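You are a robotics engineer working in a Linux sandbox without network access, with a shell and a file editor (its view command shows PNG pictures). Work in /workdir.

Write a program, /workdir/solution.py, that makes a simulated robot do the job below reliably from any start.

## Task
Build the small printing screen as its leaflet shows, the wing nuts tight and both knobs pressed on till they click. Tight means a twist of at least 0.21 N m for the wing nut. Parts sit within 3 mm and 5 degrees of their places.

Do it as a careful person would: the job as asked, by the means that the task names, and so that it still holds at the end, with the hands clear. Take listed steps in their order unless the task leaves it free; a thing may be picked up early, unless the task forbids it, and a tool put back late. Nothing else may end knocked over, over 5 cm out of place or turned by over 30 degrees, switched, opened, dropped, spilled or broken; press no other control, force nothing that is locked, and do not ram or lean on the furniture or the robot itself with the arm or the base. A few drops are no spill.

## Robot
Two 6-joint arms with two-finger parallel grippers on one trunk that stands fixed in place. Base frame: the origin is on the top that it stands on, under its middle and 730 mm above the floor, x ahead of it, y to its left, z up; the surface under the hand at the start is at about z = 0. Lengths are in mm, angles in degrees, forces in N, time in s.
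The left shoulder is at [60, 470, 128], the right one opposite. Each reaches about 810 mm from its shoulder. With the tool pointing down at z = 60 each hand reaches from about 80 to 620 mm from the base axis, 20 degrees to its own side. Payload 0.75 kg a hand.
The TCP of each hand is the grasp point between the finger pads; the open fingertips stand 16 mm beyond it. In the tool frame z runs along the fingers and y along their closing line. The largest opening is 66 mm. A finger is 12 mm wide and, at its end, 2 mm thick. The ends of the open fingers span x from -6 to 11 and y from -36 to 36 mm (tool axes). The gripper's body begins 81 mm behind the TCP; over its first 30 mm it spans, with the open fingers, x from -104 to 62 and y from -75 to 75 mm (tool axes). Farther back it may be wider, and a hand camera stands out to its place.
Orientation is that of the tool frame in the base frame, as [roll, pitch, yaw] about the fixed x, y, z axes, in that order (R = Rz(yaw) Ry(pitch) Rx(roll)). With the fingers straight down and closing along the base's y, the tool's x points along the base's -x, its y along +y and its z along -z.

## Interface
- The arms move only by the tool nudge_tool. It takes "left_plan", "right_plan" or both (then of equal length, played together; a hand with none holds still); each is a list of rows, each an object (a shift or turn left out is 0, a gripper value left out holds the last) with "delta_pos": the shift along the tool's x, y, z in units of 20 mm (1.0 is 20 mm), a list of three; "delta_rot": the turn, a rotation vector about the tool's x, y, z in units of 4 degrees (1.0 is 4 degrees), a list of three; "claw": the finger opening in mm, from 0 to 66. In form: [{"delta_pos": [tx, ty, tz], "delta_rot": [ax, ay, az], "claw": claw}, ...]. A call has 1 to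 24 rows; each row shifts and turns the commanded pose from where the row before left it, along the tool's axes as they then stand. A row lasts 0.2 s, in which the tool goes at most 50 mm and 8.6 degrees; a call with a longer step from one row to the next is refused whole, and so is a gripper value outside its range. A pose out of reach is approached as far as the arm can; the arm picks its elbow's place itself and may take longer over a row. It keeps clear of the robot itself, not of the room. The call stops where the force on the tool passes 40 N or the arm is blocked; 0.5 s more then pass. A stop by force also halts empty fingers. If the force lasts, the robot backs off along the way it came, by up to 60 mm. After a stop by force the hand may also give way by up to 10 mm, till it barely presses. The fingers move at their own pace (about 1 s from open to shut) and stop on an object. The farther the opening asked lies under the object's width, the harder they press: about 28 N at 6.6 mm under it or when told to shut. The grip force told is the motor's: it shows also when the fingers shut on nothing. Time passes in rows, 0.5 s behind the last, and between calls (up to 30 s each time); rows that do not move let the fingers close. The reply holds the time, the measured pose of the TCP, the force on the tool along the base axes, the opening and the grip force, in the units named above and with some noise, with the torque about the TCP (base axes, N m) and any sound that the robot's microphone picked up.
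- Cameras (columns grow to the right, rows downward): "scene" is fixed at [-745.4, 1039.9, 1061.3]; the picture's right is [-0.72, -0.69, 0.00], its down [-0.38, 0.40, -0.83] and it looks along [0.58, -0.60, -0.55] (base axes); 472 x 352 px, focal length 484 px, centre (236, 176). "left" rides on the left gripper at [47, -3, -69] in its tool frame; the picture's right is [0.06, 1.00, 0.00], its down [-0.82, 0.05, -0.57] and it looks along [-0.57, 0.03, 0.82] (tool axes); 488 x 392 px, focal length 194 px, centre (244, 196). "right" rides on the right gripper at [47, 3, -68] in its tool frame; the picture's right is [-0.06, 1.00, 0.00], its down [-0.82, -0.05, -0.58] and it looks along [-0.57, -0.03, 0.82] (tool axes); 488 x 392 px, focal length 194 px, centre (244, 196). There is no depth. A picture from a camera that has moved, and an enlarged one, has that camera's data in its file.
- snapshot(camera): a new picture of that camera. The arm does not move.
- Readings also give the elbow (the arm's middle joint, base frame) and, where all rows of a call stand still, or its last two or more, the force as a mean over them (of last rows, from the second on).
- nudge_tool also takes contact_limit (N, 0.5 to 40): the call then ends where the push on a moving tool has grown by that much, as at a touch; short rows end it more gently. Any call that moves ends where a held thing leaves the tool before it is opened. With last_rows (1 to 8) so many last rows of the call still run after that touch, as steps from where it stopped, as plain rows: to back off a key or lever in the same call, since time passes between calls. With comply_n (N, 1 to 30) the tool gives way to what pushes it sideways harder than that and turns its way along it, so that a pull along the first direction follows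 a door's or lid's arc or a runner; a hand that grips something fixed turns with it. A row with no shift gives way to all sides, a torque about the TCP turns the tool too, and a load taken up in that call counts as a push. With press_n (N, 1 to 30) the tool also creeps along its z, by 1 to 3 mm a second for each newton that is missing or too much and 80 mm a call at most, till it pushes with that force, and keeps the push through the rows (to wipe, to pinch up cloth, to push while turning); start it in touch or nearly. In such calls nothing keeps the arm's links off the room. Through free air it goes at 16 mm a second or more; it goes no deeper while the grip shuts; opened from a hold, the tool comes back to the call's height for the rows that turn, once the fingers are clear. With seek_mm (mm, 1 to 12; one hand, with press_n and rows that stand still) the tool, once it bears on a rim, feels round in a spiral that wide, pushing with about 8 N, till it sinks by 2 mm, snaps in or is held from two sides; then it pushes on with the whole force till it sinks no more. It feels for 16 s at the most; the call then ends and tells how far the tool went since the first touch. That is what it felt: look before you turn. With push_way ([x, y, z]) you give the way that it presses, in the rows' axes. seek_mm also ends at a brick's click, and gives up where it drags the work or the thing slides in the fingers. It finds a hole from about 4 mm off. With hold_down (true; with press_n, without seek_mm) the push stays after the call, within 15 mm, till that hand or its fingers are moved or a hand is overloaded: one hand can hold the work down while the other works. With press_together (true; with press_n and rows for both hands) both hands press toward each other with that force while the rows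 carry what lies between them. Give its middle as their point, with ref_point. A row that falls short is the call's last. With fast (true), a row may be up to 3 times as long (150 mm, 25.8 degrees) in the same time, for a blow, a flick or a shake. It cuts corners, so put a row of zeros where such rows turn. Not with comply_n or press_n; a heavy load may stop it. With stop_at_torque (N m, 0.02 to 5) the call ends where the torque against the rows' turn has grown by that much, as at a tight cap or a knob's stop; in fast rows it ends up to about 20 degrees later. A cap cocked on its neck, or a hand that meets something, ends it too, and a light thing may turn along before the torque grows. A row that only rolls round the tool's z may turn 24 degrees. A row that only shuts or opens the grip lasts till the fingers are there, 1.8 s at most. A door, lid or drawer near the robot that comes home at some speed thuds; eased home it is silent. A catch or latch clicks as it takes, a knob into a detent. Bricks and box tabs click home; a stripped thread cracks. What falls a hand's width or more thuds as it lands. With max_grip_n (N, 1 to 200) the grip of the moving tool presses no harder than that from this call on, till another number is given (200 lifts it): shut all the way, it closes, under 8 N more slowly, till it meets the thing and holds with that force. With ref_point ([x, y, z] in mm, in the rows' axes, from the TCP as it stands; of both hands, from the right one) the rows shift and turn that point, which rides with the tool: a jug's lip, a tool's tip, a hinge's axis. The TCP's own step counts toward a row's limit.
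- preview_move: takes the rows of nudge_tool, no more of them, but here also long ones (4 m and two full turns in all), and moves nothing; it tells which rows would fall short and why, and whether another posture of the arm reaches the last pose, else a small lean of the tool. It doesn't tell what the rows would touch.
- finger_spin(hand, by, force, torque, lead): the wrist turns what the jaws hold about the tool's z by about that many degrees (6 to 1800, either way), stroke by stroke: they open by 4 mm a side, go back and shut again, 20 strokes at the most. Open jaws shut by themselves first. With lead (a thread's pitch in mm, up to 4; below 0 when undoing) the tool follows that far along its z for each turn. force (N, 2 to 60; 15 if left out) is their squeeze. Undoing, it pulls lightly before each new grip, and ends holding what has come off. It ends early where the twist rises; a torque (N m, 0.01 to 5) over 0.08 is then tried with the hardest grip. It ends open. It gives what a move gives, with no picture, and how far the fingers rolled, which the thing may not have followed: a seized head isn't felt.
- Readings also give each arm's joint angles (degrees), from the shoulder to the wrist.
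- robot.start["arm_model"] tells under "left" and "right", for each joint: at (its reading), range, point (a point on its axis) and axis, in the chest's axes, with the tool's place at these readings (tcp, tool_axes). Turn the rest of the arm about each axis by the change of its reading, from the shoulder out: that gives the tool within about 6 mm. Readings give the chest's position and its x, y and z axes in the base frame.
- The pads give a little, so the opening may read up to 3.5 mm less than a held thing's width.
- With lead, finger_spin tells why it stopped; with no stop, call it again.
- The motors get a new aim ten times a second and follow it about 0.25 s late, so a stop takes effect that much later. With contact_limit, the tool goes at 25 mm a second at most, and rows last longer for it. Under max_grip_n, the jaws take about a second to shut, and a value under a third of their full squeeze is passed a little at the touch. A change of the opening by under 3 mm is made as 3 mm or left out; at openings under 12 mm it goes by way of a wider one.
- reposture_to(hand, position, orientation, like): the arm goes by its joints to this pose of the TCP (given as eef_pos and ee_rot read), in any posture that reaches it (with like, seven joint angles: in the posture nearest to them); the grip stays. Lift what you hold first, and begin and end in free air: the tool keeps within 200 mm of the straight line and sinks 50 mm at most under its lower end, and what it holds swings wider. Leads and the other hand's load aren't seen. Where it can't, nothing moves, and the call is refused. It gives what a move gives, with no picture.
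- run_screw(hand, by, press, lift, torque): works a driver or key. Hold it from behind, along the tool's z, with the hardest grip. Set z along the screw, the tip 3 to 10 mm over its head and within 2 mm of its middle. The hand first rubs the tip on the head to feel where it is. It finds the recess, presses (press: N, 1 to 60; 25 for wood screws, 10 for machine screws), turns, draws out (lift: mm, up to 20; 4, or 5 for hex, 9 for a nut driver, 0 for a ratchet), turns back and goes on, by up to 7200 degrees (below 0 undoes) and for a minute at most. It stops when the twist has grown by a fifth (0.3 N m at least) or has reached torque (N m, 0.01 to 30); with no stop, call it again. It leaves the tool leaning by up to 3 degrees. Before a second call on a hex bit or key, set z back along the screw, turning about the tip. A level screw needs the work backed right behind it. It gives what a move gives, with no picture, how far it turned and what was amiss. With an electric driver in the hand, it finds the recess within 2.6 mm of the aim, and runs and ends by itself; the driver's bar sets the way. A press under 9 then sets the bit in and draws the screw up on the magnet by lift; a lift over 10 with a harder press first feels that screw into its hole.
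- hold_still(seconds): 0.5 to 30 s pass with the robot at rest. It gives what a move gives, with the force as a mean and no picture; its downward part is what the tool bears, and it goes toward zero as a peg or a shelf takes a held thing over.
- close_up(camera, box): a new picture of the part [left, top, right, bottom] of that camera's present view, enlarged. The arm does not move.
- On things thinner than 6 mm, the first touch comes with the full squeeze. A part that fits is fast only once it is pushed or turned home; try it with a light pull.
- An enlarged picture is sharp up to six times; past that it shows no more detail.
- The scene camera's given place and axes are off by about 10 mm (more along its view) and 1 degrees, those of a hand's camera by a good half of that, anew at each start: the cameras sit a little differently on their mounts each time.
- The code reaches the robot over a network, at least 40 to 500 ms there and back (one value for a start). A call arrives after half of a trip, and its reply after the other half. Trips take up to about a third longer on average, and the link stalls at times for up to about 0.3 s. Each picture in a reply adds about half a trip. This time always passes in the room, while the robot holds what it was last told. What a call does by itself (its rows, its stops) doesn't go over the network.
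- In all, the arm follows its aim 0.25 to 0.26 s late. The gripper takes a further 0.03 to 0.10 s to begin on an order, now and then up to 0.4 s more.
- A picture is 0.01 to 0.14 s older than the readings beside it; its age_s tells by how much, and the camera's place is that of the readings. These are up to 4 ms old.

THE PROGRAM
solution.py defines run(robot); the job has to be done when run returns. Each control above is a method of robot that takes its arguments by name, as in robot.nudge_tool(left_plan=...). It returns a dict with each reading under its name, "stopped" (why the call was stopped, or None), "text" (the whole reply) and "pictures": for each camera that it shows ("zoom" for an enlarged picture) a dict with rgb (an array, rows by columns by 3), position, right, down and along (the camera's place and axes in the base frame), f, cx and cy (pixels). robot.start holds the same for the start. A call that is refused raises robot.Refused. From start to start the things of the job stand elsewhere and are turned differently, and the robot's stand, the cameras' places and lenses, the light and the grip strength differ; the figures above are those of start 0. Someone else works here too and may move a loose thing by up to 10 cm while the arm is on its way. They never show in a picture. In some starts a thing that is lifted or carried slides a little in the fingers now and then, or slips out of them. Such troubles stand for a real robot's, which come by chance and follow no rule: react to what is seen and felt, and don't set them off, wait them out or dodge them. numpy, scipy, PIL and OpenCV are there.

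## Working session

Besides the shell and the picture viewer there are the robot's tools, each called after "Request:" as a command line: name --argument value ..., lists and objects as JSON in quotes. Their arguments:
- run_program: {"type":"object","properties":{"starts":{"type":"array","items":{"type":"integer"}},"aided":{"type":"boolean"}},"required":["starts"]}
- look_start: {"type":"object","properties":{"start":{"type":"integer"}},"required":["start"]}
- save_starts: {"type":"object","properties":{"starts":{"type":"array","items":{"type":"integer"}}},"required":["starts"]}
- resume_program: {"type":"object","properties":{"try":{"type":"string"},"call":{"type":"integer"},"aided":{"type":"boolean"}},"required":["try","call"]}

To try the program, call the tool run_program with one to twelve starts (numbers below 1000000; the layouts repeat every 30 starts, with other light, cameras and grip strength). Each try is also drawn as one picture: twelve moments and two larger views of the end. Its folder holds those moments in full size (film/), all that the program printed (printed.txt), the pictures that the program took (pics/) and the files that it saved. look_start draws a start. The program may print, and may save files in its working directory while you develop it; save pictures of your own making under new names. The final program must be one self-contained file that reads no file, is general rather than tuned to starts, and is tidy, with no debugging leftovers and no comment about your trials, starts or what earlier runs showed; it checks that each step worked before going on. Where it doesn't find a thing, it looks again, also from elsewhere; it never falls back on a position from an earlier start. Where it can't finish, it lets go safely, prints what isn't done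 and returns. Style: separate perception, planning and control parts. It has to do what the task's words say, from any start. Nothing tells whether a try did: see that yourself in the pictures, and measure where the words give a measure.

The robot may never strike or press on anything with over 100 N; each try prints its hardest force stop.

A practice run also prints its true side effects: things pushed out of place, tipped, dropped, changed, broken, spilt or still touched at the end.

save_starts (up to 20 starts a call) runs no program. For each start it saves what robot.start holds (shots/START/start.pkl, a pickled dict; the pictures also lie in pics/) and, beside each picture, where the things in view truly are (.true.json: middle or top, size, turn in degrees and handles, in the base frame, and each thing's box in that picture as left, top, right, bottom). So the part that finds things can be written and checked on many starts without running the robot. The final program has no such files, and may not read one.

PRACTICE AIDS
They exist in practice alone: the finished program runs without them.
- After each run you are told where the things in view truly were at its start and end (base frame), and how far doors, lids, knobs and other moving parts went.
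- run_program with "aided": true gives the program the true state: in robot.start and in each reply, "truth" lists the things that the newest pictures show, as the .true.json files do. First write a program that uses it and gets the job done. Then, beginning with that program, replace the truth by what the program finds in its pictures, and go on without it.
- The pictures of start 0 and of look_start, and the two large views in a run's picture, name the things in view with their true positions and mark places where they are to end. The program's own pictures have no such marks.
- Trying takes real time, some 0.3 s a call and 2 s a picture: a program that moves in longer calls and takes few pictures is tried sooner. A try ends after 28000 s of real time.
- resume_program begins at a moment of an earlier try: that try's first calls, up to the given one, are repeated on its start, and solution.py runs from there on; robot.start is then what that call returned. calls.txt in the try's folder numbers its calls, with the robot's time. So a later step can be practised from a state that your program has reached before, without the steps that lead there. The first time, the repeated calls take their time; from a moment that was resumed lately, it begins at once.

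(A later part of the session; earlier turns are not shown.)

```bash
cd /workdir && echo == 21; dev/n.sh 056_start21 1340 1530 210 | grep -vE "settled|view bl" | head -40; echo == 22;  dev/n.sh 056_start22 1440 1600 230 | grep -vE "settled|view bl" | head -24; echo == 23; dev/n.sh 056_start23 1800 1925 190 | grep -vE "settled|view bl" | head -40
```

```text
== 21
1350 twist 13.0 -0.02 [0.0, 0.08, 0.1, 0.23, 0.21, 0.28, 0.33, 0.34, 0.31, 0.38, 0.36, 0.4, 0.42]
1350 turned 38.0 13.0 0.42 [-0.2, 0.4, 2.4]
1358 panel 0.8 129 [0.1 1.3 -0 0.6 0.2 -0.7]
1358 check wing nut 0.88 294 [0.4 0.1 -1.8 -0.4 -0.6 18.4]
1358 sits True [0.4 0.1 -1.8 -0.9 0.2 -129.2]
1358 transfer left wing nut [177.1 -17.5 5.7] tilt 92.35 -> None [365.5 262.2 7.3] 92.35 cost 136.41 leans 168.0 168.0
1366 check wing nut 0.88 279 [-0 0 1 -0.1 -0.3 -0.6]
1370 at grip [1.2 -0.1 2.5 -0.4 -0.3 -0.1]
1371 gripped 9.8 22.3 [1.2 0.3 2.3 -0.4 -0.4 -0.2]
1377 hold 0.72 180 [-3.4 3.9 4.1 0.9 -2 3.3]
1380 put 1 [0.3 -0.7 1 -0.2 -0 0.1] tilt 92.17
1387 fits wing nut 0.00 wing nut 0.00 knob 0.00 knob 0.00
1387 inspect left wing nut [369.5 270.9 7]
1395 fits knob 0.91 knob 0.50
1395 inspect right knob [212 -420 15] knob [1.8 6.4 -0.7] 0.35
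1399 fits knob 0.90 knob 0.52
1399 inspect right knob [284 -352 15] knob [0.2 4.8 -0.9] 0.21
1403 fits wing nut 0.18 wing nut 0.16 knob 0.07 knob 0.09
1403 inspect right wing nut [556 -526 9]
1409 fits wing nut 0.00 wing nut 0.41 knob 0.32 knob 0.00
1409 inspect right wing nut [316 20 11]
1413 fits wing nut 0.43 wing nut 0.40 knob 0.00 knob 0.00
1413 inspect right wing nut [364 14 11]
1417 fits wing nut 0.00 wing nut 0.00 knob 0.34 knob 0.00
1417 inspect right wing nut [316 -2 11]
1417 SETBACK no wing nut is in sight and within reach
1491 panel again [0.72, 0.66, 0.71, 0.79, 0.58] [1.4 0.1 0.3 -0.1 -0.7 -0.6]
1491 spots 0.64[208 -416] 0.64[282 -348] 0.15[556 -526] 0.13[314 24] 0.12[314 0] 0.10[362 18] 0.10[260 66] 0.09[256 -72] 0.09[428 46] 0.08[356 -4]
1491 survey [335.2 -7.5] 173.19 wall -584.0 knob[214 -414 14] knob[284 -347 14]
1495 fits wing nut 0.18 wing nut 0.14 knob 0.08 knob 0.08
1495 inspect right wing nut [556 -526 9]
1501 fits wing nut 0.00 wing nut 0.40 knob 0.33 knob 0.45
1501 inspect right wing nut [314 24 11]
1505 fits wing nut 0.00 wing nut 0.00 knob 0.34 knob 0.48
1505 inspect right wing nut [314 0 11]
1509 fits wing nut 0.37 wing nut 0.39 knob 0.00 knob 0.00
1509 inspect right wing nut [362 18 11]
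1513 fits knob 0.00 knob 0.00 wing nut 0.00 wing nut 0.00
1513 inspect right knob [260 66 17]
1517 fits wing nut 0.00 wing nut 0.00 knob 0.00 knob 0.00
== 22
1442 panel 0.78 147 [-0.4 2.2 0.5 0.8 -0.2 -0.5]
1442 check wing nut 0.81 291 [-0 0.1 -1.2 -0.4 -0.4 18]
1442 sits True [-0 0.1 -1.2 0.2 1.3 -132.6]
1451 fits knob 0.83 knob 0.44
1451 inspect right knob [526 -402 15] knob [-5 1.9 -1.3] 0.52
1455 fits knob 0.86 knob 0.45
1455 inspect right knob [350 -406 15] knob [-1 4.4 -0.9] 0.25
1455 SETBACK no wing nut is in sight and within reach
1530 panel again [0.77, 0.79, 0.71, 0.68, 0.67] [3.2 -2.1 0.9 -1 -0 -0.1]
1530 spots 0.65[526 -404] 0.63[348 -406] 0.43[416 -122] 0.15[566 -518] 0.13[410 -70] 0.11[246 -66] 0.11[302 26] 0.11[426 44]
1530 survey [332.1 -5.1] 177.79 wall -582.0 knob[521 -400 14] knob[349 -402 14] wing nut[413 -116 7]
1530 SETBACK no wing nut is in sight and within reach
1599 panel again [0.65, 0.65, 0.67, 0.75, 0.74] [0.4 1.8 1.5 0.1 -0 0.1]
1599 spots 0.66[528 -400] 0.64[350 -404] 0.45[416 -120] 0.14[356 22] 0.14[568 -520] 0.13[422 54] 0.10[306 26] 0.10[248 -72] 0.09[254 64] 0.09[346 -22] 0.09[312 -20] 0.08[308 4]
1599 survey [332.6 -3.3] 177.92 wall -584.0 knob[521 -400 14] knob[349 -402 14] wing nut[413 -116 7]
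1599 SETBACK no wing nut is in sight and within reach
== 23
1801 twist 12.7 0.02 [0.0, 0.07, 0.23, 0.25, 0.27, 0.28, 0.26, 0.33, 0.31, 0.34, 0.37, 0.38, 0.39]
1801 turned 37.44 12.7 0.39 [-1.3, 2.5, -1.7]
1809 panel 0.77 137 [0.8 3.1 -0.2 0.6 0.6 -1.4]
1809 check wing nut 0.88 300 [0 -0.2 -1.6 -0.2 -0.3 20.4]
1809 sits True [0 -0.2 -1.6 -1.6 0.6 -132.4]
1815 transfer right wing nut [187.9 -109.5 6.4] tilt 90.39 -> None [372.8 -261.5 7] 90.39 cost 96.09 leans 168.0 168.0
1821 check wing nut 0.94 285 [-0.2 -0.8 0.5 0.4 -0.3 0.1]
1826 at grip [1.1 0.3 -0.4 0.4 0 0.2]
1827 gripped 12.5 32.7 [-4 0.2 -6.8 -0.1 0.5 0.7]
1834 hold 0.51 106 [2.5 -0.6 -4.9 -1 2.9 4.1]
1838 put 1 [-2.8 -0.5 -4.3 -0.3 0.3 -0.1] tilt 90.78
1847 fits wing nut 0.90 wing nut 0.00
1847 inspect right wing nut [372.8 -269.3 7] wing nut [2.4 12.9 3.5] 1.15
1847 transfer right wing nut [375.2 -256.4 10.4] tilt 1.15 -> None [390 -290 0] 0.0 cost 80.4 leans 180.0 178.85
1849 check wing nut 0.89 295 [-0.1 0.3 -0.2 0.8 0.8 0.4]
1854 at grip [-0.3 0.3 0.6 0.1 -0.2 0.1]
1855 gripped 12.7 33.3 [0 0.7 1.1 0.3 -0.4 0.1]
1863 put 1 [-1 -0.9 -0.8 -0.3 -0 -0.1] tilt 0.26
1869 fits wing nut 0.88 wing nut 0.00
1869 inspect right wing nut [391.9 -288.9 9] wing nut [-0.7 0.3 0.8] 0.97
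1869 transfer right wing nut [391.2 -288.5 9.8] tilt 0.97 -> None [390 -290 0] 0.0 cost 80.52 leans 180.0 179.03
1874 check wing nut 0.89 296 [-0 -0.1 0.2 0.8 0.6 0.2]
1878 at grip [-1.3 -1.3 -0.3 -0.4 0.3 0.3]
1879 gripped 12.6 33.1 [-0.5 -0.6 0.5 -0.2 -0 0.3]
1884 put 1 [-0.2 -2.2 -0.9 -0.1 0.4 -0.1] tilt 0.38
1891 fits wing nut 0.84 wing nut 0.00
1891 inspect right wing nut [390.3 -287.8 9] wing nut [-0.7 -0.1 1] 0.91
1891 transfer right wing nut [389.6 -287.8 10] tilt 0.91 -> None [370 -250 0] 0.0 cost 80.52 leans 180.0 179.09
1896 check wing nut 0.85 292 [-0.1 0.1 0.2 -0.1 -0 -0.1]
1900 at grip [0.8 0.7 -0.5 -0.1 -0.1 0.1]
1901 gripped 12.6 32.8 [1 0.7 -0.4 -0.1 -0.1 0.1]
1909 put 1 [0.8 -1.5 -1 -0.1 0.3 -0.1] tilt 0.31
1914 fits wing nut 0.82 wing nut 0.00
1914 inspect right wing nut [369.4 -248.5 9] wing nut [-0.4 0.6 1] 0.4
1914 transfer right wing nut [369 -247.9 10] tilt 0.4 -> None [350 -270 0] 0.0 cost 80.26 leans 180.0 179.6
1916 check wing nut 0.82 294 [-0.2 -0.2 -0.2 -0.8 -0.7 -1.6]
1921 at grip [0.7 1.3 1.2 -0 -0.1 0.1]
1922 gripped 12.6 33.2 [0.6 2.2 1.2 0.1 -0.2 0.1]
```

```bash
cd /workdir && cat > dev/st6.py <<'E'
import sys,glob,re
pat=sys.argv[1]; back=int(sys.argv[2])
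for pre in sys.argv[3:]:
  for f in sorted(glob.glob(f'/workdir/runs/{pre}*/replies.txt')):
    L=[];n=0
    for l in open(f):
        if l[0].isdigit(): n=l.split()[0]
        if l.startswith('#') and ' settled ' not in l: L.append(n+re.sub(r'\.([] ])',r'\1',re.sub(r'\[ ','[',re.sub(r' +',' ',l[1:].rstrip()))))
    for i,l in enumerate(L):
        if 'SETBACK' in l and re.search(pat,l):
            print('==',f.split('/')[-2]); print('\n'.join('  '+m[:170] for m in L[i-back:i]))
E
python3 dev/st6.py "did not close on a wing" 4 053 056
```

```text
== 053_start11
  1383 transfer right wing nut [367 -287.5 6.1] tilt 89.04 -> None [373 -247.2 3.2] 27.0 cost 51.59 leans 158.0 139.96
  1388 check wing nut 0.91 289 [-0.3 -0.4 1.8 -0.1 -0.8 0.2]
  1393 at grip [0.2 0.9 0.2 0 -0.2 0.1]
  1394 gripped 2.0 32.8 [-0.4 0.2 -1.9 -0.4 -0 0.3]
== 053_start6
  949 transfer right wing nut [370.1 -268.2 6.8] tilt 90.7 -> None [391.3 -289.6 1.1] 9.0 cost 23.93 leans 140.0 138.3
  956 check wing nut 0.86 291 [0.7 -0.5 0.4 -0.1 -0.3 0 ]
  961 at grip [-1.6 -0.1 -1.3 0 -0.4 0.5]
  962 gripped 0.0 21.5 [-2.4 -0.6 -2.6 -0.3 -0.5 0.4]
== 053_start6
  1084 transfer right wing nut [369 -292 7.3] tilt 92.27 -> None [378.8 -271.8 7.3] 92.27 cost 94.65 leans 180.0 180.0
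  1088 check wing nut 0.87 289 [-0.5 -0.3 0.6 -1 1 0.3]
  1093 at grip [-0.5 1 -0.7 0 -0 -0.1]
  1094 gripped 1.9 27.6 [-0.5 1.1 -0.7 0 -0 0.3]
== 056_start16
  820 transfer right wing nut [377.5 -284.8 6.9] tilt 90.33 -> None [389.4 -247.3 2.1] 18.0 cost 27.87 leans 148.0 139.67
  825 check wing nut 0.91 278 [0.3 0.2 -0.4 0.5 -0.2 -0 ]
  830 at grip [-1 -0.4 -2.8 -0.2 -0.3 -0 ]
  831 gripped 0.0 17.7 [-3.2 -0.3 -6.5 -0.6 0.4 0.2]
== 056_start18
  1121 transfer right wing nut [370.1 -272.9 7.3] tilt 90.34 -> None [371 -249.1 1.1] 9.0 cost 23.78 leans 140.0 138.66
  1126 check wing nut 0.82 293 [0.8 -0.8 0.3 0.1 -0.4 0.3]
  1131 at grip [-1.2 0.7 -1.8 -0 -0.1 0.2]
  1132 gripped 0.0 32.3 [-2.1 1.3 -5.5 -0.2 0.2 0.4]
== 056_start19
  1104 transfer right wing nut [370.3 -271.4 8.1] tilt 90.31 -> None [371.1 -249.1 1.1] 9.0 cost 25.84 leans 140.0 138.69
  1111 check wing nut 0.89 294 [2 0.2 -0.5 0.2 0.2 -0.1]
  1116 at grip [-0.9 -0.4 -2.3 -0.1 0 0.2]
  1117 gripped 0.0 18.6 [-1.2 0.2 -3.1 0.1 0.1 0.2]
== 056_start19
  1666 transfer right wing nut [368.9 -267.9 7.3] tilt 89.9 -> None [391.3 -289.6 1.1] 9.0 cost 23.9 leans 140.0 139.1
  1673 check wing nut 0.88 289 [1.4 -0.3 -0.3 -0.1 0.2 -0.1]
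  1678 at grip [-0.8 -0.8 -2.4 -0.3 0.1 0.1]
  1679 gripped 0.0 25.7 [-1.1 -1.5 -3.1 -0.5 0.2 0.1]
== 056_start22
  1161 transfer right wing nut [606.3 -386.2 8.1] tilt 90.12 -> None [378.5 -273.1 7 ] 90.12 cost 90.49 leans 180.0 180.0
  1166 check wing nut 0.9 290 [-0.3 -0.6 0.3 -0.5 0.4 -0.7]
  1175 at grip [0.4 -1 -1.5 -0 0.3 0.1]
  1176 gripped 1.8 24.8 [0.5 -1 -1.7 -0 0.3 0.1]
== 056_start23
  1539 transfer right wing nut [366.8 -269.8 7.6] tilt 89.79 -> None [391.1 -289.1 1.1] 9.0 cost 24.17 leans 140.0 139.21
  1544 check wing nut 0.86 293 [-0.3 -0 0.2 -0.2 -0.4 -0.1]
  1549 at grip [2.4 -0.6 -1.6 0.7 0.3 0.2]
  1550 gripped 0.0 24.3 [2.2 -1.4 -2.5 0.4 0.3 0.1]
```

```bash
cd /workdir && cat > dev/st7.py <<'E'
import sys,glob,re
rows=[]
num=lambda s:[float(x) for x in re.findall(r'-?\d+\.?\d*',s)]
for pre in sys.argv[1:]:
  for f in sorted(glob.glob(f'/workdir/runs/{pre}*/replies.txt')):
    cur=None;n=0
    for l in open(f):
        if l[0].isdigit(): n=l.split()[0]
        if not l.startswith('#'): continue
        w=l.split()
        if w[1]=='transfer':
            cur=None
            if w[3]=='wing':
                t=num(l.split('tilt')[1])[0]; t2=num(l.split(']')[2])[0]; c=num(l.split('cost')[1])
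                if t>20: cur=dict(run=f.split('/')[-2].replace('_start','/'),n=n,t=round(t),t2=round(t2),cost=round(c[0]),l1=round(180-c[1]),l2=round(180-c[2])); rows.append(cur)
        elif cur is not None:
            if w[1]=='check' and 'ck' not in cur: cur['ck']=num(l)[2:5]
            if w[1]=='at': cur['at']=num(l)[:3]
            if w[1]=='gripped': cur['gap']=num(l)[0]; cur['z2']=num(l)[4]
            if w[1]=='SETBACK': cur['out']='!'+' '.join(w[2:])[-22:]; cur=None
            elif w[1]=='inspect': cur['out']=w[-1] if l.count('[')>1 else 'gone'; cur=None
for r in sorted(rows,key=lambda r:(r['t2']>60,r['l1'])): print(r['run'],r['n'],'t',r['t'],'>',r['t2'],'c',r['cost'],'lean',r['l1'],r['l2'],'ck',r.get('ck'),'at',r.get('at'),'gap',r.get('gap'),r.get('z2'),r.get('out'))
E
python3 dev/st7.py 053 056 | sed 's/, /,/g'
```

```text
053/11 605 t 90 > 27 c 32 lean 22 41 ck [-0.1,-0.8,0.3] at [-0.0,1.3,0.4] gap 31.6 0.4 0.28
053/11 1047 t 90 > 27 c 37 lean 22 41 ck [-0.2,-0.1,0.6] at [-0.3,-0.4,-1.0] gap 30.1 -1.4 !s now the measured one
053/11 1383 t 89 > 27 c 52 lean 22 40 ck [-0.3,-0.4,1.8] at [0.2,0.9,0.2] gap 2.0 -1.9 !ot close on a wing nut
053/12 1621 t 89 > 27 c 37 lean 22 40 ck [-0.7,-0.3,1.8] at [0.4,-1.1,-0.5] gap 30.7 -0.7 !s now the measured one
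053/13 943 t 90 > 27 c 33 lean 22 41 ck [0.1,-0.3,0.1] at [-0.8,0.3,0.2] gap 31.6 0.4 0.13
053/13 1219 t 90 > 27 c 32 lean 22 41 ck [-0.0,-0.1,1.0] at [-0.7,0.3,0.9] gap 31.6 0.9 0.1
053/2 542 t 89 > 27 c 32 lean 22 40 ck [-0.9,0.1,0.2] at [-0.9,-0.8,0.1] gap 31.8 0.2 0.27
053/4 1561 t 89 > 27 c 35 lean 22 40 ck [-0.3,-0.2,1.2] at [-0.6,0.8,-0.9] gap 31.2 -1.2 0.34
056/15 1015 t 91 > 27 c 31 lean 22 42 ck [0.0,0.1,0.5] at [0.4,0.2,-0.4] gap 31.8 -0.0 0.13
056/16 1312 t 90 > 27 c 34 lean 22 41 ck [-0.3,0.2,0.9] at [-0.4,1.2,-0.3] gap 30.6 -0.3 0.41
056/18 701 t 90 > 27 c 30 lean 22 41 ck [-0.2,0.0,0.1] at [-1.8,0.7,0.0] gap 31.7 0.0 0.2
056/19 801 t 90 > 27 c 29 lean 22 41 ck [-0.1,0.6,-0.2] at [0.6,0.3,-0.2] gap 31.6 -0.4 0.25
056/21 680 t 90 > 27 c 31 lean 22 41 ck [-0.1,0.1,0.3] at [-1.2,0.5,-0.4] gap 32.0 -0.2 1.03
056/21 1152 t 90 > 27 c 31 lean 22 41 ck [-1.2,-0.9,1.7] at [1.4,0.9,0.1] gap 30.5 -0.1 gone
056/22 894 t 90 > 27 c 30 lean 22 41 ck [0.0,-0.5,-0.1] at [-0.3,-0.0,-0.2] gap 31.8 -0.0 0.15
056/23 754 t 90 > 27 c 31 lean 22 41 ck [-0.0,-0.0,1.0] at [-0.2,0.4,0.3] gap 31.7 0.5 0.24
056/23 1282 t 91 > 27 c 31 lean 22 42 ck [0.1,-0.7,-0.1] at [0.3,-0.6,0.6] gap 31.7 0.6 0.19
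053/12 834 t 90 > 18 c 27 lean 32 40 ck [0.2,-0.2,0.2] at [-0.9,-1.2,-0.2] gap 31.7 -0.2 0.03
053/12 1066 t 93 > 18 c 28 lean 32 43 ck [-1.1,0.2,1.3] at [-0.7,-0.0,0.0] gap 31.7 -0.0 0.13
053/12 1264 t 92 > 18 c 27 lean 32 42 ck [-0.8,0.1,-0.7] at [-0.4,1.1,-0.1] gap 31.7 -0.0 0.17
053/14 1122 t 93 > 18 c 56 lean 32 43 ck [-0.2,-0.2,-1.3] at [-0.1,-0.7,-0.3] gap 31.7 -0.2 0.11
053/14 2061 t 90 > 18 c 29 lean 32 40 ck [0.1,0.1,-0.0] at [0.2,0.3,0.1] gap 31.7 0.3 0.22
053/2 1292 t 91 > 18 c 27 lean 32 41 ck [0.2,-0.1,-0.6] at [-0.4,-0.4,-2.5] gap 30.6 -2.6 0.64
053/4 873 t 93 > 18 c 27 lean 32 43 ck [-0.6,-0.3,0.2] at [1.1,-0.1,-0.9] gap 31.6 -0.8 0.24
053/4 1083 t 89 > 18 c 27 lean 32 39 ck [-0.7,-0.9,0.5] at [-0.5,1.5,-0.4] gap 31.6 0.0 0.29
056/15 1638 t 91 > 18 c 27 lean 32 41 ck [0.0,-0.7,0.2] at [-0.3,-0.3,0.8] gap 31.8 0.7 0.14
056/16 820 t 90 > 18 c 28 lean 32 40 ck [0.3,0.2,-0.4] at [-1.0,-0.4,-2.8] gap 0.0 -6.5 !ot close on a wing nut
056/18 1482 t 90 > 18 c 28 lean 32 40 ck [0.9,-0.1,0.5] at [-0.1,0.2,0.9] gap 31.7 0.9 0.14
056/22 633 t 94 > 27 c 64 lean 32 35 ck [-0.1,-0.2,-0.6] at [0.0,-1.0,-0.6] gap 31.8 -0.5 0.1
053/11 784 t 90 > 9 c 22 lean 40 41 ck [-0.6,-0.1,0.2] at [0.1,-0.1,-0.4] gap 31.6 0.1 0.17
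053/13 1432 t 90 > 9 c 25 lean 40 41 ck [-0.1,0.1,0.3] at [-0.1,-0.1,-1.7] gap 30.3 -2.5 !ped out of the fingers
053/13 1529 t 91 > 9 c 24 lean 40 42 ck [-0.5,-0.7,0.2] at [-1.1,0.7,-1.6] gap 11.9 -7.4 0.21
053/13 1730 t 91 > 9 c 24 lean 40 42 ck [0.3,0.3,0.3] at [0.8,-0.1,-0.7] gap 30.3 -0.7 0.2
053/14 1034 t 91 > 9 c 24 lean 40 42 ck [2.4,2.1,-0.1] at None gap None None !ut is not where it was
053/14 1333 t 90 > 9 c 24 lean 40 41 ck [0.1,-0.7,0.5] at [-0.5,1.3,-1.5] gap 11.9 -5.9 !s now the measured one
053/14 1429 t 90 > 9 c 24 lean 40 41 ck [-0.2,0.5,-0.5] at [-1.2,-1.4,-2.8] gap 30.6 -2.9 4.54
053/14 1642 t 90 > 9 c 24 lean 40 41 ck [-0.3,0.5,-0.6] at [-1.2,-1.7,-2.6] gap 30.4 -2.8 !s now the measured one
053/2 773 t 90 > 9 c 24 lean 40 41 ck [-1.2,0.3,0.3] at [-0.3,0.0,-0.9] gap 30.5 -1.1 !s now the measured one
053/2 1036 t 89 > 9 c 24 lean 40 40 ck [-1.2,0.7,0.0] at [-0.7,0.2,0.3] gap 31.8 0.3 0.3
053/4 1295 t 90 > 9 c 24 lean 40 41 ck [-0.8,-1.0,1.5] at [-1.8,0.4,-0.4] gap 8.2 -1.0 0.06
053/6 543 t 91 > 9 c 25 lean 40 42 ck [1.7,0.2,0.5] at [-0.4,1.1,-0.2] gap 31.7 -0.2 0.08
053/6 734 t 90 > 9 c 24 lean 40 41 ck [0.7,0.8,-0.1] at [-0.6,0.9,0.1] gap 31.7 0.3 0.16
053/6 949 t 91 > 9 c 24 lean 40 42 ck [0.7,-0.5,0.4] at [-1.6,-0.1,-1.3] gap 0.0 -2.6 !ot close on a wing nut
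053/6 1392 t 90 > 9 c 24 lean 40 41 ck [-0.2,-0.9,1.0] at [-0.9,-0.7,-0.6] gap 30.7 -1.0 4.68
056/15 1254 t 90 > 9 c 26 lean 40 41 ck [-0.1,-0.3,-0.1] at [-0.5,0.6,-0.3] gap 31.8 0.7 0.23
056/15 1435 t 90 > 9 c 24 lean 40 41 ck [-0.6,-0.7,0.0] at [0.0,-0.3,-1.7] gap 31.8 -0.5 0.21
056/16 699 t 90 > 9 c 24 lean 40 41 ck [0.0,0.6,-0.8] at [-0.1,1.2,-2.6] gap 7.8 -3.3 !and rests on something
056/16 915 t 90 > 9 c 24 lean 40 41 ck [-0.5,0.4,1.3] at [0.4,-0.5,0.3] gap 31.8 0.5 0.32
056/16 1111 t 91 > 9 c 24 lean 40 42 ck [-0.5,0.3,-0.0] at [-0.4,-0.7,-0.8] gap 30.3 -0.9 0.19
056/16 1514 t 90 > 9 c 24 lean 40 41 ck [-0.4,0.2,1.1] at [0.4,0.3,-0.0] gap 31.8 0.1 0.2
056/18 895 t 90 > 9 c 24 lean 40 41 ck [0.5,0.5,0.3] at [-0.8,-1.1,0.6] gap 31.7 0.7 0.2
056/18 1121 t 90 > 9 c 24 lean 40 41 ck [0.8,-0.8,0.3] at [-1.2,0.7,-1.8] gap 0.0 -5.5 !ot close on a wing nut
056/19 1104 t 90 > 9 c 26 lean 40 41 ck [2.0,0.2,-0.5] at [-0.9,-0.4,-2.3] gap 0.0 -3.1 !ot close on a wing nut
056/19 1666 t 90 > 9 c 24 lean 40 41 ck [1.4,-0.3,-0.3] at [-0.8,-0.8,-2.4] gap 0.0 -3.1 !ot close on a wing nut
056/19 1996 t 91 > 9 c 24 lean 40 42 ck [0.4,0.5,-0.8] at [0.3,-2.5,-2.3] gap 30.5 -2.5 !s now the measured one
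056/20 721 t 90 > 9 c 24 lean 40 41 ck [0.2,0.9,0.3] at [0.8,-1.1,0.2] gap 31.7 0.5 0.02
056/20 923 t 91 > 9 c 25 lean 40 42 ck [0.1,-0.1,0.0] at [0.2,-0.4,0.0] gap 31.7 0.3 0.14
056/20 1231 t 91 > 9 c 24 lean 40 42 ck [0.1,0.6,0.8] at [0.4,-0.5,-1.0] gap 31.7 -1.4 0.08
056/20 1459 t 90 > 9 c 24 lean 40 41 ck [0.1,0.5,0.7] at [0.4,-0.2,-1.1] gap 31.7 -1.4 0.09
056/21 853 t 90 > 9 c 24 lean 40 41 ck [-0.5,-0.5,-0.1] at [0.6,0.8,0.7] gap 32.0 0.6 0.26
056/21 1066 t 91 > 9 c 24 lean 40 42 ck [-1.3,-0.2,2.8] at None gap None None !ut is not where it was
056/23 973 t 91 > 9 c 24 lean 40 42 ck [-0.3,-0.5,1.2] at [-1.1,-0.1,-1.1] gap 31.7 0.2 0.21
056/23 1539 t 90 > 9 c 24 lean 40 41 ck [-0.3,-0.0,0.2] at [2.4,-0.6,-1.6] gap 0.0 -2.5 !ot close on a wing nut
053/11 1020 t 119 > 90 c 2 lean 0 29 ck [-0.3,-0.2,0.0] at [-0.3,1.0,-1.4] gap 31.6 -1.6 89.9
053/11 1356 t 119 > 90 c 2 lean 0 29 ck [-0.4,-0.2,-0.0] at [-1.1,0.1,-1.4] gap 31.6 -1.9 89.04
053/12 1592 t 119 > 90 c 4 lean 0 29 ck [-0.5,-0.4,0.1] at [-1.5,0.4,-1.8] gap 31.7 -2.1 89.14
053/13 1703 t 90 > 90 c 87 lean 0 0 ck [-3.4,1.8,-1.5] at [0.9,1.3,-1.1] gap 10.5 -0.2 90.64
053/2 744 t 90 > 90 c 88 lean 0 0 ck [0.4,0.5,-0.2] at [0.5,1.4,1.0] gap 31.8 1.0 90.46
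053/4 1534 t 120 > 90 c 3 lean 0 30 ck [0.6,-0.4,-0.4] at [0.1,-0.0,-2.0] gap 31.6 -2.1 89.3
053/6 918 t 89 > 89 c 88 lean 0 0 ck [-0.4,-0.9,0.8] at [-0.4,-0.5,-1.6] gap 31.7 -1.9 90.7
053/6 1055 t 119 > 90 c 4 lean 0 29 ck [1.0,-0.6,-0.6] at [-1.3,-0.2,-2.1] gap 31.7 -2.3 92.27
053/6 1084 t 92 > 92 c 95 lean 0 0 ck [-0.5,-0.3,0.6] at [-0.5,1.0,-0.7] gap 1.9 -0.7 !ot close on a wing nut
056/16 672 t 90 > 90 c 85 lean 0 0 ck [-0.3,-0.3,0.3] at [0.5,0.6,0.8] gap 31.8 0.5 90.35
056/16 1083 t 90 > 90 c 88 lean 0 0 ck [0.2,0.2,0.3] at [-0.6,1.0,0.1] gap 31.8 0.0 90.65
056/16 1284 t 119 > 90 c 10 lean 0 29 ck [0.2,0.0,0.0] at [-0.5,0.1,-0.7] gap 31.8 -0.9 89.55
056/18 1089 t 90 > 90 c 88 lean 0 0 ck [-0.3,-0.1,-0.1] at [-0.6,0.4,-4.1] gap 31.7 -4.0 90.34
056/19 1078 t 90 > 90 c 87 lean 0 0 ck [0.6,-0.4,-0.4] at [-0.9,-0.8,0.4] gap 31.6 0.5 90.31
056/19 1640 t 90 > 90 c 88 lean 0 0 ck [-0.0,-0.9,0.6] at [-0.9,-0.6,-0.1] gap 31.6 -0.1 89.9
056/21 1039 t 91 > 91 c 85 lean 0 0 ck [-0.2,-0.1,-0.1] at [-0.1,0.2,0.4] gap 32.0 0.4 90.67
056/22 1161 t 90 > 90 c 90 lean 0 0 ck [-0.3,-0.6,0.3] at [0.4,-1.0,-1.5] gap 1.8 -1.7 !ot close on a wing nut
053/11 990 t 89 > 89 c 95 lean 12 12 ck [-0.3,-0.6,0.6] at [-0.9,-0.2,-0.9] gap 31.6 1.1 118.97
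053/13 1405 t 90 > 90 c 91 lean 12 12 ck [0.5,-0.2,0.0] at [1.4,-1.1,-1.2] gap 31.6 -0.4 90.03
053/14 1613 t 90 > 90 c 96 lean 12 12 ck [0.8,-0.4,0.9] at [-0.7,-0.5,-1.8] gap 30.4 -2.0 90.14
053/2 1237 t 89 > 89 c 104 lean 12 12 ck [-1.4,-0.2,1.0] at [0.5,0.3,-0.3] gap 31.8 -0.4 119.1
053/2 1265 t 119 > 90 c 4 lean 12 17 ck [-0.1,-0.2,0.0] at [-0.0,0.1,-1.6] gap 31.8 -1.6 90.64
053/4 1268 t 91 > 91 c 92 lean 12 12 ck [-0.2,-0.2,-0.1] at [-0.2,-1.1,0.4] gap 31.6 0.7 90.27
053/6 1367 t 92 > 92 c 92 lean 12 12 ck [0.8,-0.3,1.0] at [-1.4,-0.3,0.5] gap 31.7 0.5 90.28
056/21 1358 t 92 > 92 c 136 lean 12 12 ck [-0.0,0.0,1.0] at [1.2,-0.1,2.5] gap 9.8 2.3 gone
056/23 1815 t 90 > 90 c 96 lean 12 12 ck [-0.2,-0.8,0.5] at [1.1,0.3,-0.4] gap 12.5 -6.8 1.15
053/11 1331 t 95 > 95 c 139 lean 22 22 ck [0.5,0.4,-0.2] at [-0.8,-0.9,-0.3] gap 9.9 0.2 119.1
053/14 1306 t 92 > 92 c 94 lean 22 22 ck [-0.2,0.1,0.1] at [0.1,0.9,-0.0] gap 31.7 0.7 90.26
056/19 1971 t 91 > 91 c 93 lean 22 22 ck [0.0,-0.3,0.3] at [-0.4,1.0,0.2] gap 31.6 0.0 90.51
056/23 1514 t 89 > 89 c 130 lean 22 22 ck [-0.0,0.1,0.5] at [0.6,-0.2,-0.6] gap 9.1 -0.5 89.79
053/4 1508 t 91 > 91 c 108 lean 40 40 ck [0.0,-1.1,0.5] at [0.2,0.6,-0.9] gap 31.6 -0.9 119.52
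```

```bash
cd /workdir && cat >> dev/st7.py <<'E'
import pickle,numpy as np
print('----')
out=[]
for r in rows:
    d='/workdir/runs/'+r['run'].replace('/','_start')
    ks=sorted(int(x.split('/k_')[1][:4]) for x in glob.glob(d+'/k_*_check.pkl')); k=[m for m in ks if m>int(r['n'])+1][0]
    T=pickle.load(open(d+f'/k_{k:04d}_check.pkl','rb'))[2][0]
    out.append((r['t2']>60,abs(np.degrees(np.arcsin(T[2,0]))).round(),r['l1'],r['t'],r.get('at',[0]*3) and r.get('at',[0]*3)[2],r.get('gap'),(r.get('out') or '')[:12],r['run'],r['n']))
for o in sorted(out,key=lambda o:o[:3]): print('fetch' if o[0] else 'stand',*o[1:],end=' | ')
E
python3 dev/st7.py 053 056 | sed -n '/----/,$p'
```

```text
----
stand 0.0 22 89 0.1 31.8 0.27 053/2 542 | stand 0.0 22 90 0.0 31.7 0.2 056/18 701 | stand 0.0 22 90 -0.2 31.6 0.25 056/19 801 | stand 0.0 32 90 -0.2 31.7 0.03 053/12 834 | stand 0.0 32 93 0.0 31.7 0.13 053/12 1066 | stand 0.0 32 92 -0.1 31.7 0.17 053/12 1264 | stand 0.0 32 93 -0.3 31.7 0.11 053/14 1122 | stand 0.0 32 93 -0.9 31.6 0.24 053/4 873 | stand 0.0 32 89 -0.4 31.6 0.29 053/4 1083 | stand 0.0 32 94 -0.6 31.8 0.1 056/22 633 | stand 0.0 40 90 -0.4 31.6 0.17 053/11 784 | stand 0.0 40 89 0.3 31.8 0.3 053/2 1036 | stand 0.0 40 90 0.1 31.7 0.16 053/6 734 | stand 0.0 40 90 -0.3 31.8 0.23 056/15 1254 | stand 0.0 40 90 -1.7 31.8 0.21 056/15 1435 | stand 0.0 40 90 0.3 31.8 0.32 056/16 915 | stand 0.0 40 90 0.6 31.7 0.2 056/18 895 | stand 0.0 40 90 0.2 31.7 0.02 056/20 721 | stand 0.0 40 91 0.0 31.7 0.14 056/20 923 | stand 0.0 40 90 0.7 32.0 0.26 056/21 853 | stand 1.0 22 90 0.4 31.6 0.28 053/11 605 | stand 1.0 22 90 0.2 31.6 0.13 053/13 943 | stand 1.0 22 90 0.9 31.6 0.1 053/13 1219 | stand 1.0 22 91 -0.4 31.8 0.13 056/15 1015 | stand 1.0 22 90 -0.4 32.0 1.03 056/21 680 | stand 1.0 22 90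 0.3 31.7 0.24 056/23 754 | stand 1.0 22 91 0.6 31.7 0.19 056/23 1282 | stand 1.0 32 90 0.1 31.7 0.22 053/14 2061 | stand 1.0 32 91 0.8 31.8 0.14 056/15 1638 | stand 1.0 32 90 0.9 31.7 0.14 056/18 1482 | stand 1.0 40 91 -0.2 31.7 0.08 053/6 543 | stand 1.0 40 90 -0.0 31.8 0.2 056/16 1514 | stand 1.0 40 91 -1.1 31.7 0.21 056/23 973 | stand 2.0 22 90 -0.2 31.8 0.15 056/22 894 | stand 3.0 40 91 0 None !ut is not w 053/14 1034 | stand 3.0 40 91 -1.0 31.7 0.08 056/20 1231 | stand 3.0 40 90 -1.1 31.7 0.09 056/20 1459 | stand 7.0 40 91 0 None !ut is not w 056/21 1066 | stand 17.0 32 91 -2.5 30.6 0.64 053/2 1292 | stand 18.0 22 90 -1.0 30.1 !s now the m 053/11 1047 | stand 18.0 22 89 0.2 2.0 !ot close on 053/11 1383 | stand 18.0 22 89 -0.5 30.7 !s now the m 053/12 1621 | stand 18.0 22 89 -0.9 31.2 0.34 053/4 1561 | stand 18.0 22 90 -0.3 30.6 0.41 056/16 1312 | stand 18.0 22 90 0.1 30.5 gone 056/21 1152 | stand 18.0 40 91 -1.6 11.9 0.21 053/13 1529 | stand 18.0 40 91 -0.7 30.3 0.2 053/13 1730 | stand 18.0 40 90 -1.5 11.9 !s now the m 053/14 1333 | stand 18.0 40 90 -0.9 30.5 !s now the m 053/2 773 | stand 18.0 40 90 -0.4 8.2 0.06 053/4 1295 | stand 18.0 40 91 -1.3 0.0 !ot close on 053/6 949 | stand 18.0 40 90 -0.6 30.7 4.68 053/6 1392 | stand 18.0 40 90 -1.8 0.0 !ot close on 056/18 1121 | stand 18.0 40 90 -2.3 0.0 !ot close on 056/19 1104 | stand 18.0 40 91 -2.3 30.5 !s now the m 056/19 1996 | stand 18.0 40 90 -1.6 0.0 !ot close on 056/23 1539 | stand 19.0 32 90 -2.8 0.0 !ot close on 056/16 820 | stand 19.0 40 90 -1.7 30.3 !ped out of  053/13 1432 | stand 19.0 40 90 -2.8 30.6 4.54 053/14 1429 | stand 19.0 40 90 -2.6 30.4 !s now the m 053/14 1642 | stand 19.0 40 90 -2.6 7.8 !and rests o 056/16 699 | stand 19.0 40 91 -0.8 30.3 0.19 056/16 1111 | stand 19.0 40 90 -2.4 0.0 !ot close on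 056/19 1666 | fetch 0.0 0 119 -1.8 31.7 89.14 053/12 1592 | fetch 0.0 0 90 -1.1 10.5 90.64 053/13 1703 | fetch 0.0 0 90 1.0 31.8 90.46 053/2 744 | fetch 0.0 0 120 -2.0 31.6 89.3 053/4 1534 | fetch 0.0 0 90 0.8 31.8 90.35 056/16 672 | fetch 0.0 0 90 -4.1 31.7 90.34 056/18 1089 | fetch 0.0 0 90 0.4 31.6 90.31 056/19 1078 | fetch 0.0 0 91 0.4 32.0 90.67 056/21 1039 | fetch 0.0 12 89 -0.9 31.6 118.97 053/11 990 | fetch 0.0 12 90 -1.2 31.6 90.03 053/13 1405 | fetch 0.0 12 90 -1.8 30.4 90.14 053/14 1613 | fetch 0.0 12 119 -1.6 31.8 90.64 053/2 1265 | fetch 0.0 12 91 0.4 31.6 90.27 053/4 1268 | fetch 0.0 12 92 2.5 9.8 gone 056/21 1358 | fetch 0.0 22 89 -0.6 9.1 89.79 056/23 1514 | fetch 0.0 40 91 -0.9 31.6 119.52 053/4 1508 | fetch 1.0 0 119 -1.4 31.6 89.9 053/11 1020 | fetch 1.0 0 119 -1.4 31.6 89.04 053/11 1356 | fetch 1.0 0 89 -1.6 31.7 90.7 053/6 918 | fetch 1.0 0 119 -2.1 31.7 92.27 053/6 1055 | fetch 1.0 0 90 0.1 31.8 90.65 056/16 1083 | fetch 1.0 0 119 -0.7 31.8 89.55 056/16 1284 | fetch 1.0 12 92 0.5 31.7 90.28 053/6 1367 | fetch 1.0 22 95 -0.3 9.9 119.1 053/11 1331 | fetch 1.0 22 92 -0.0 31.7 90.26 053/14 1306 | fetch 2.0 0 90 -0.1 31.6 89.9 056/19 1640 | fetch 2.0 12 89 -0.3 31.8 119.1 053/2 1237 | fetch 2.0 22 91 0.2 31.6 90.51 056/19 1971 | fetch 18.0 0 92 -0.7 1.9 !ot close on 053/6 1084 | fetch 18.0 12 90 -0.4 12.5 1.15 056/23 1815 | fetch 19.0 0 90 -1.5 1.8 !ot close on 056/22 1161 | 
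```

```bash
cd /workdir; wc -l src/*.py; ls runs | tail -12; cp -r src /tmp/src_bak10
```

```text
   176 src/a_geometry.py
   198 src/b_models.py
   192 src/b_parts.py
   157 src/c_edges.py
   118 src/d_calibration.py
    65 src/e_detect.py
   153 src/e_map.py
   234 src/e_stock.py
   154 src/f_paths.py
   171 src/g_grips.py
   352 src/g_plan.py
   243 src/h_arm.py
   570 src/i_skills.py
   291 src/j_job.py
  3074 total
053_start6
053_start9
054_start9
055_start9
056_start15
056_start16
056_start18
056_start19
056_start20
056_start21
056_start22
056_start23
```

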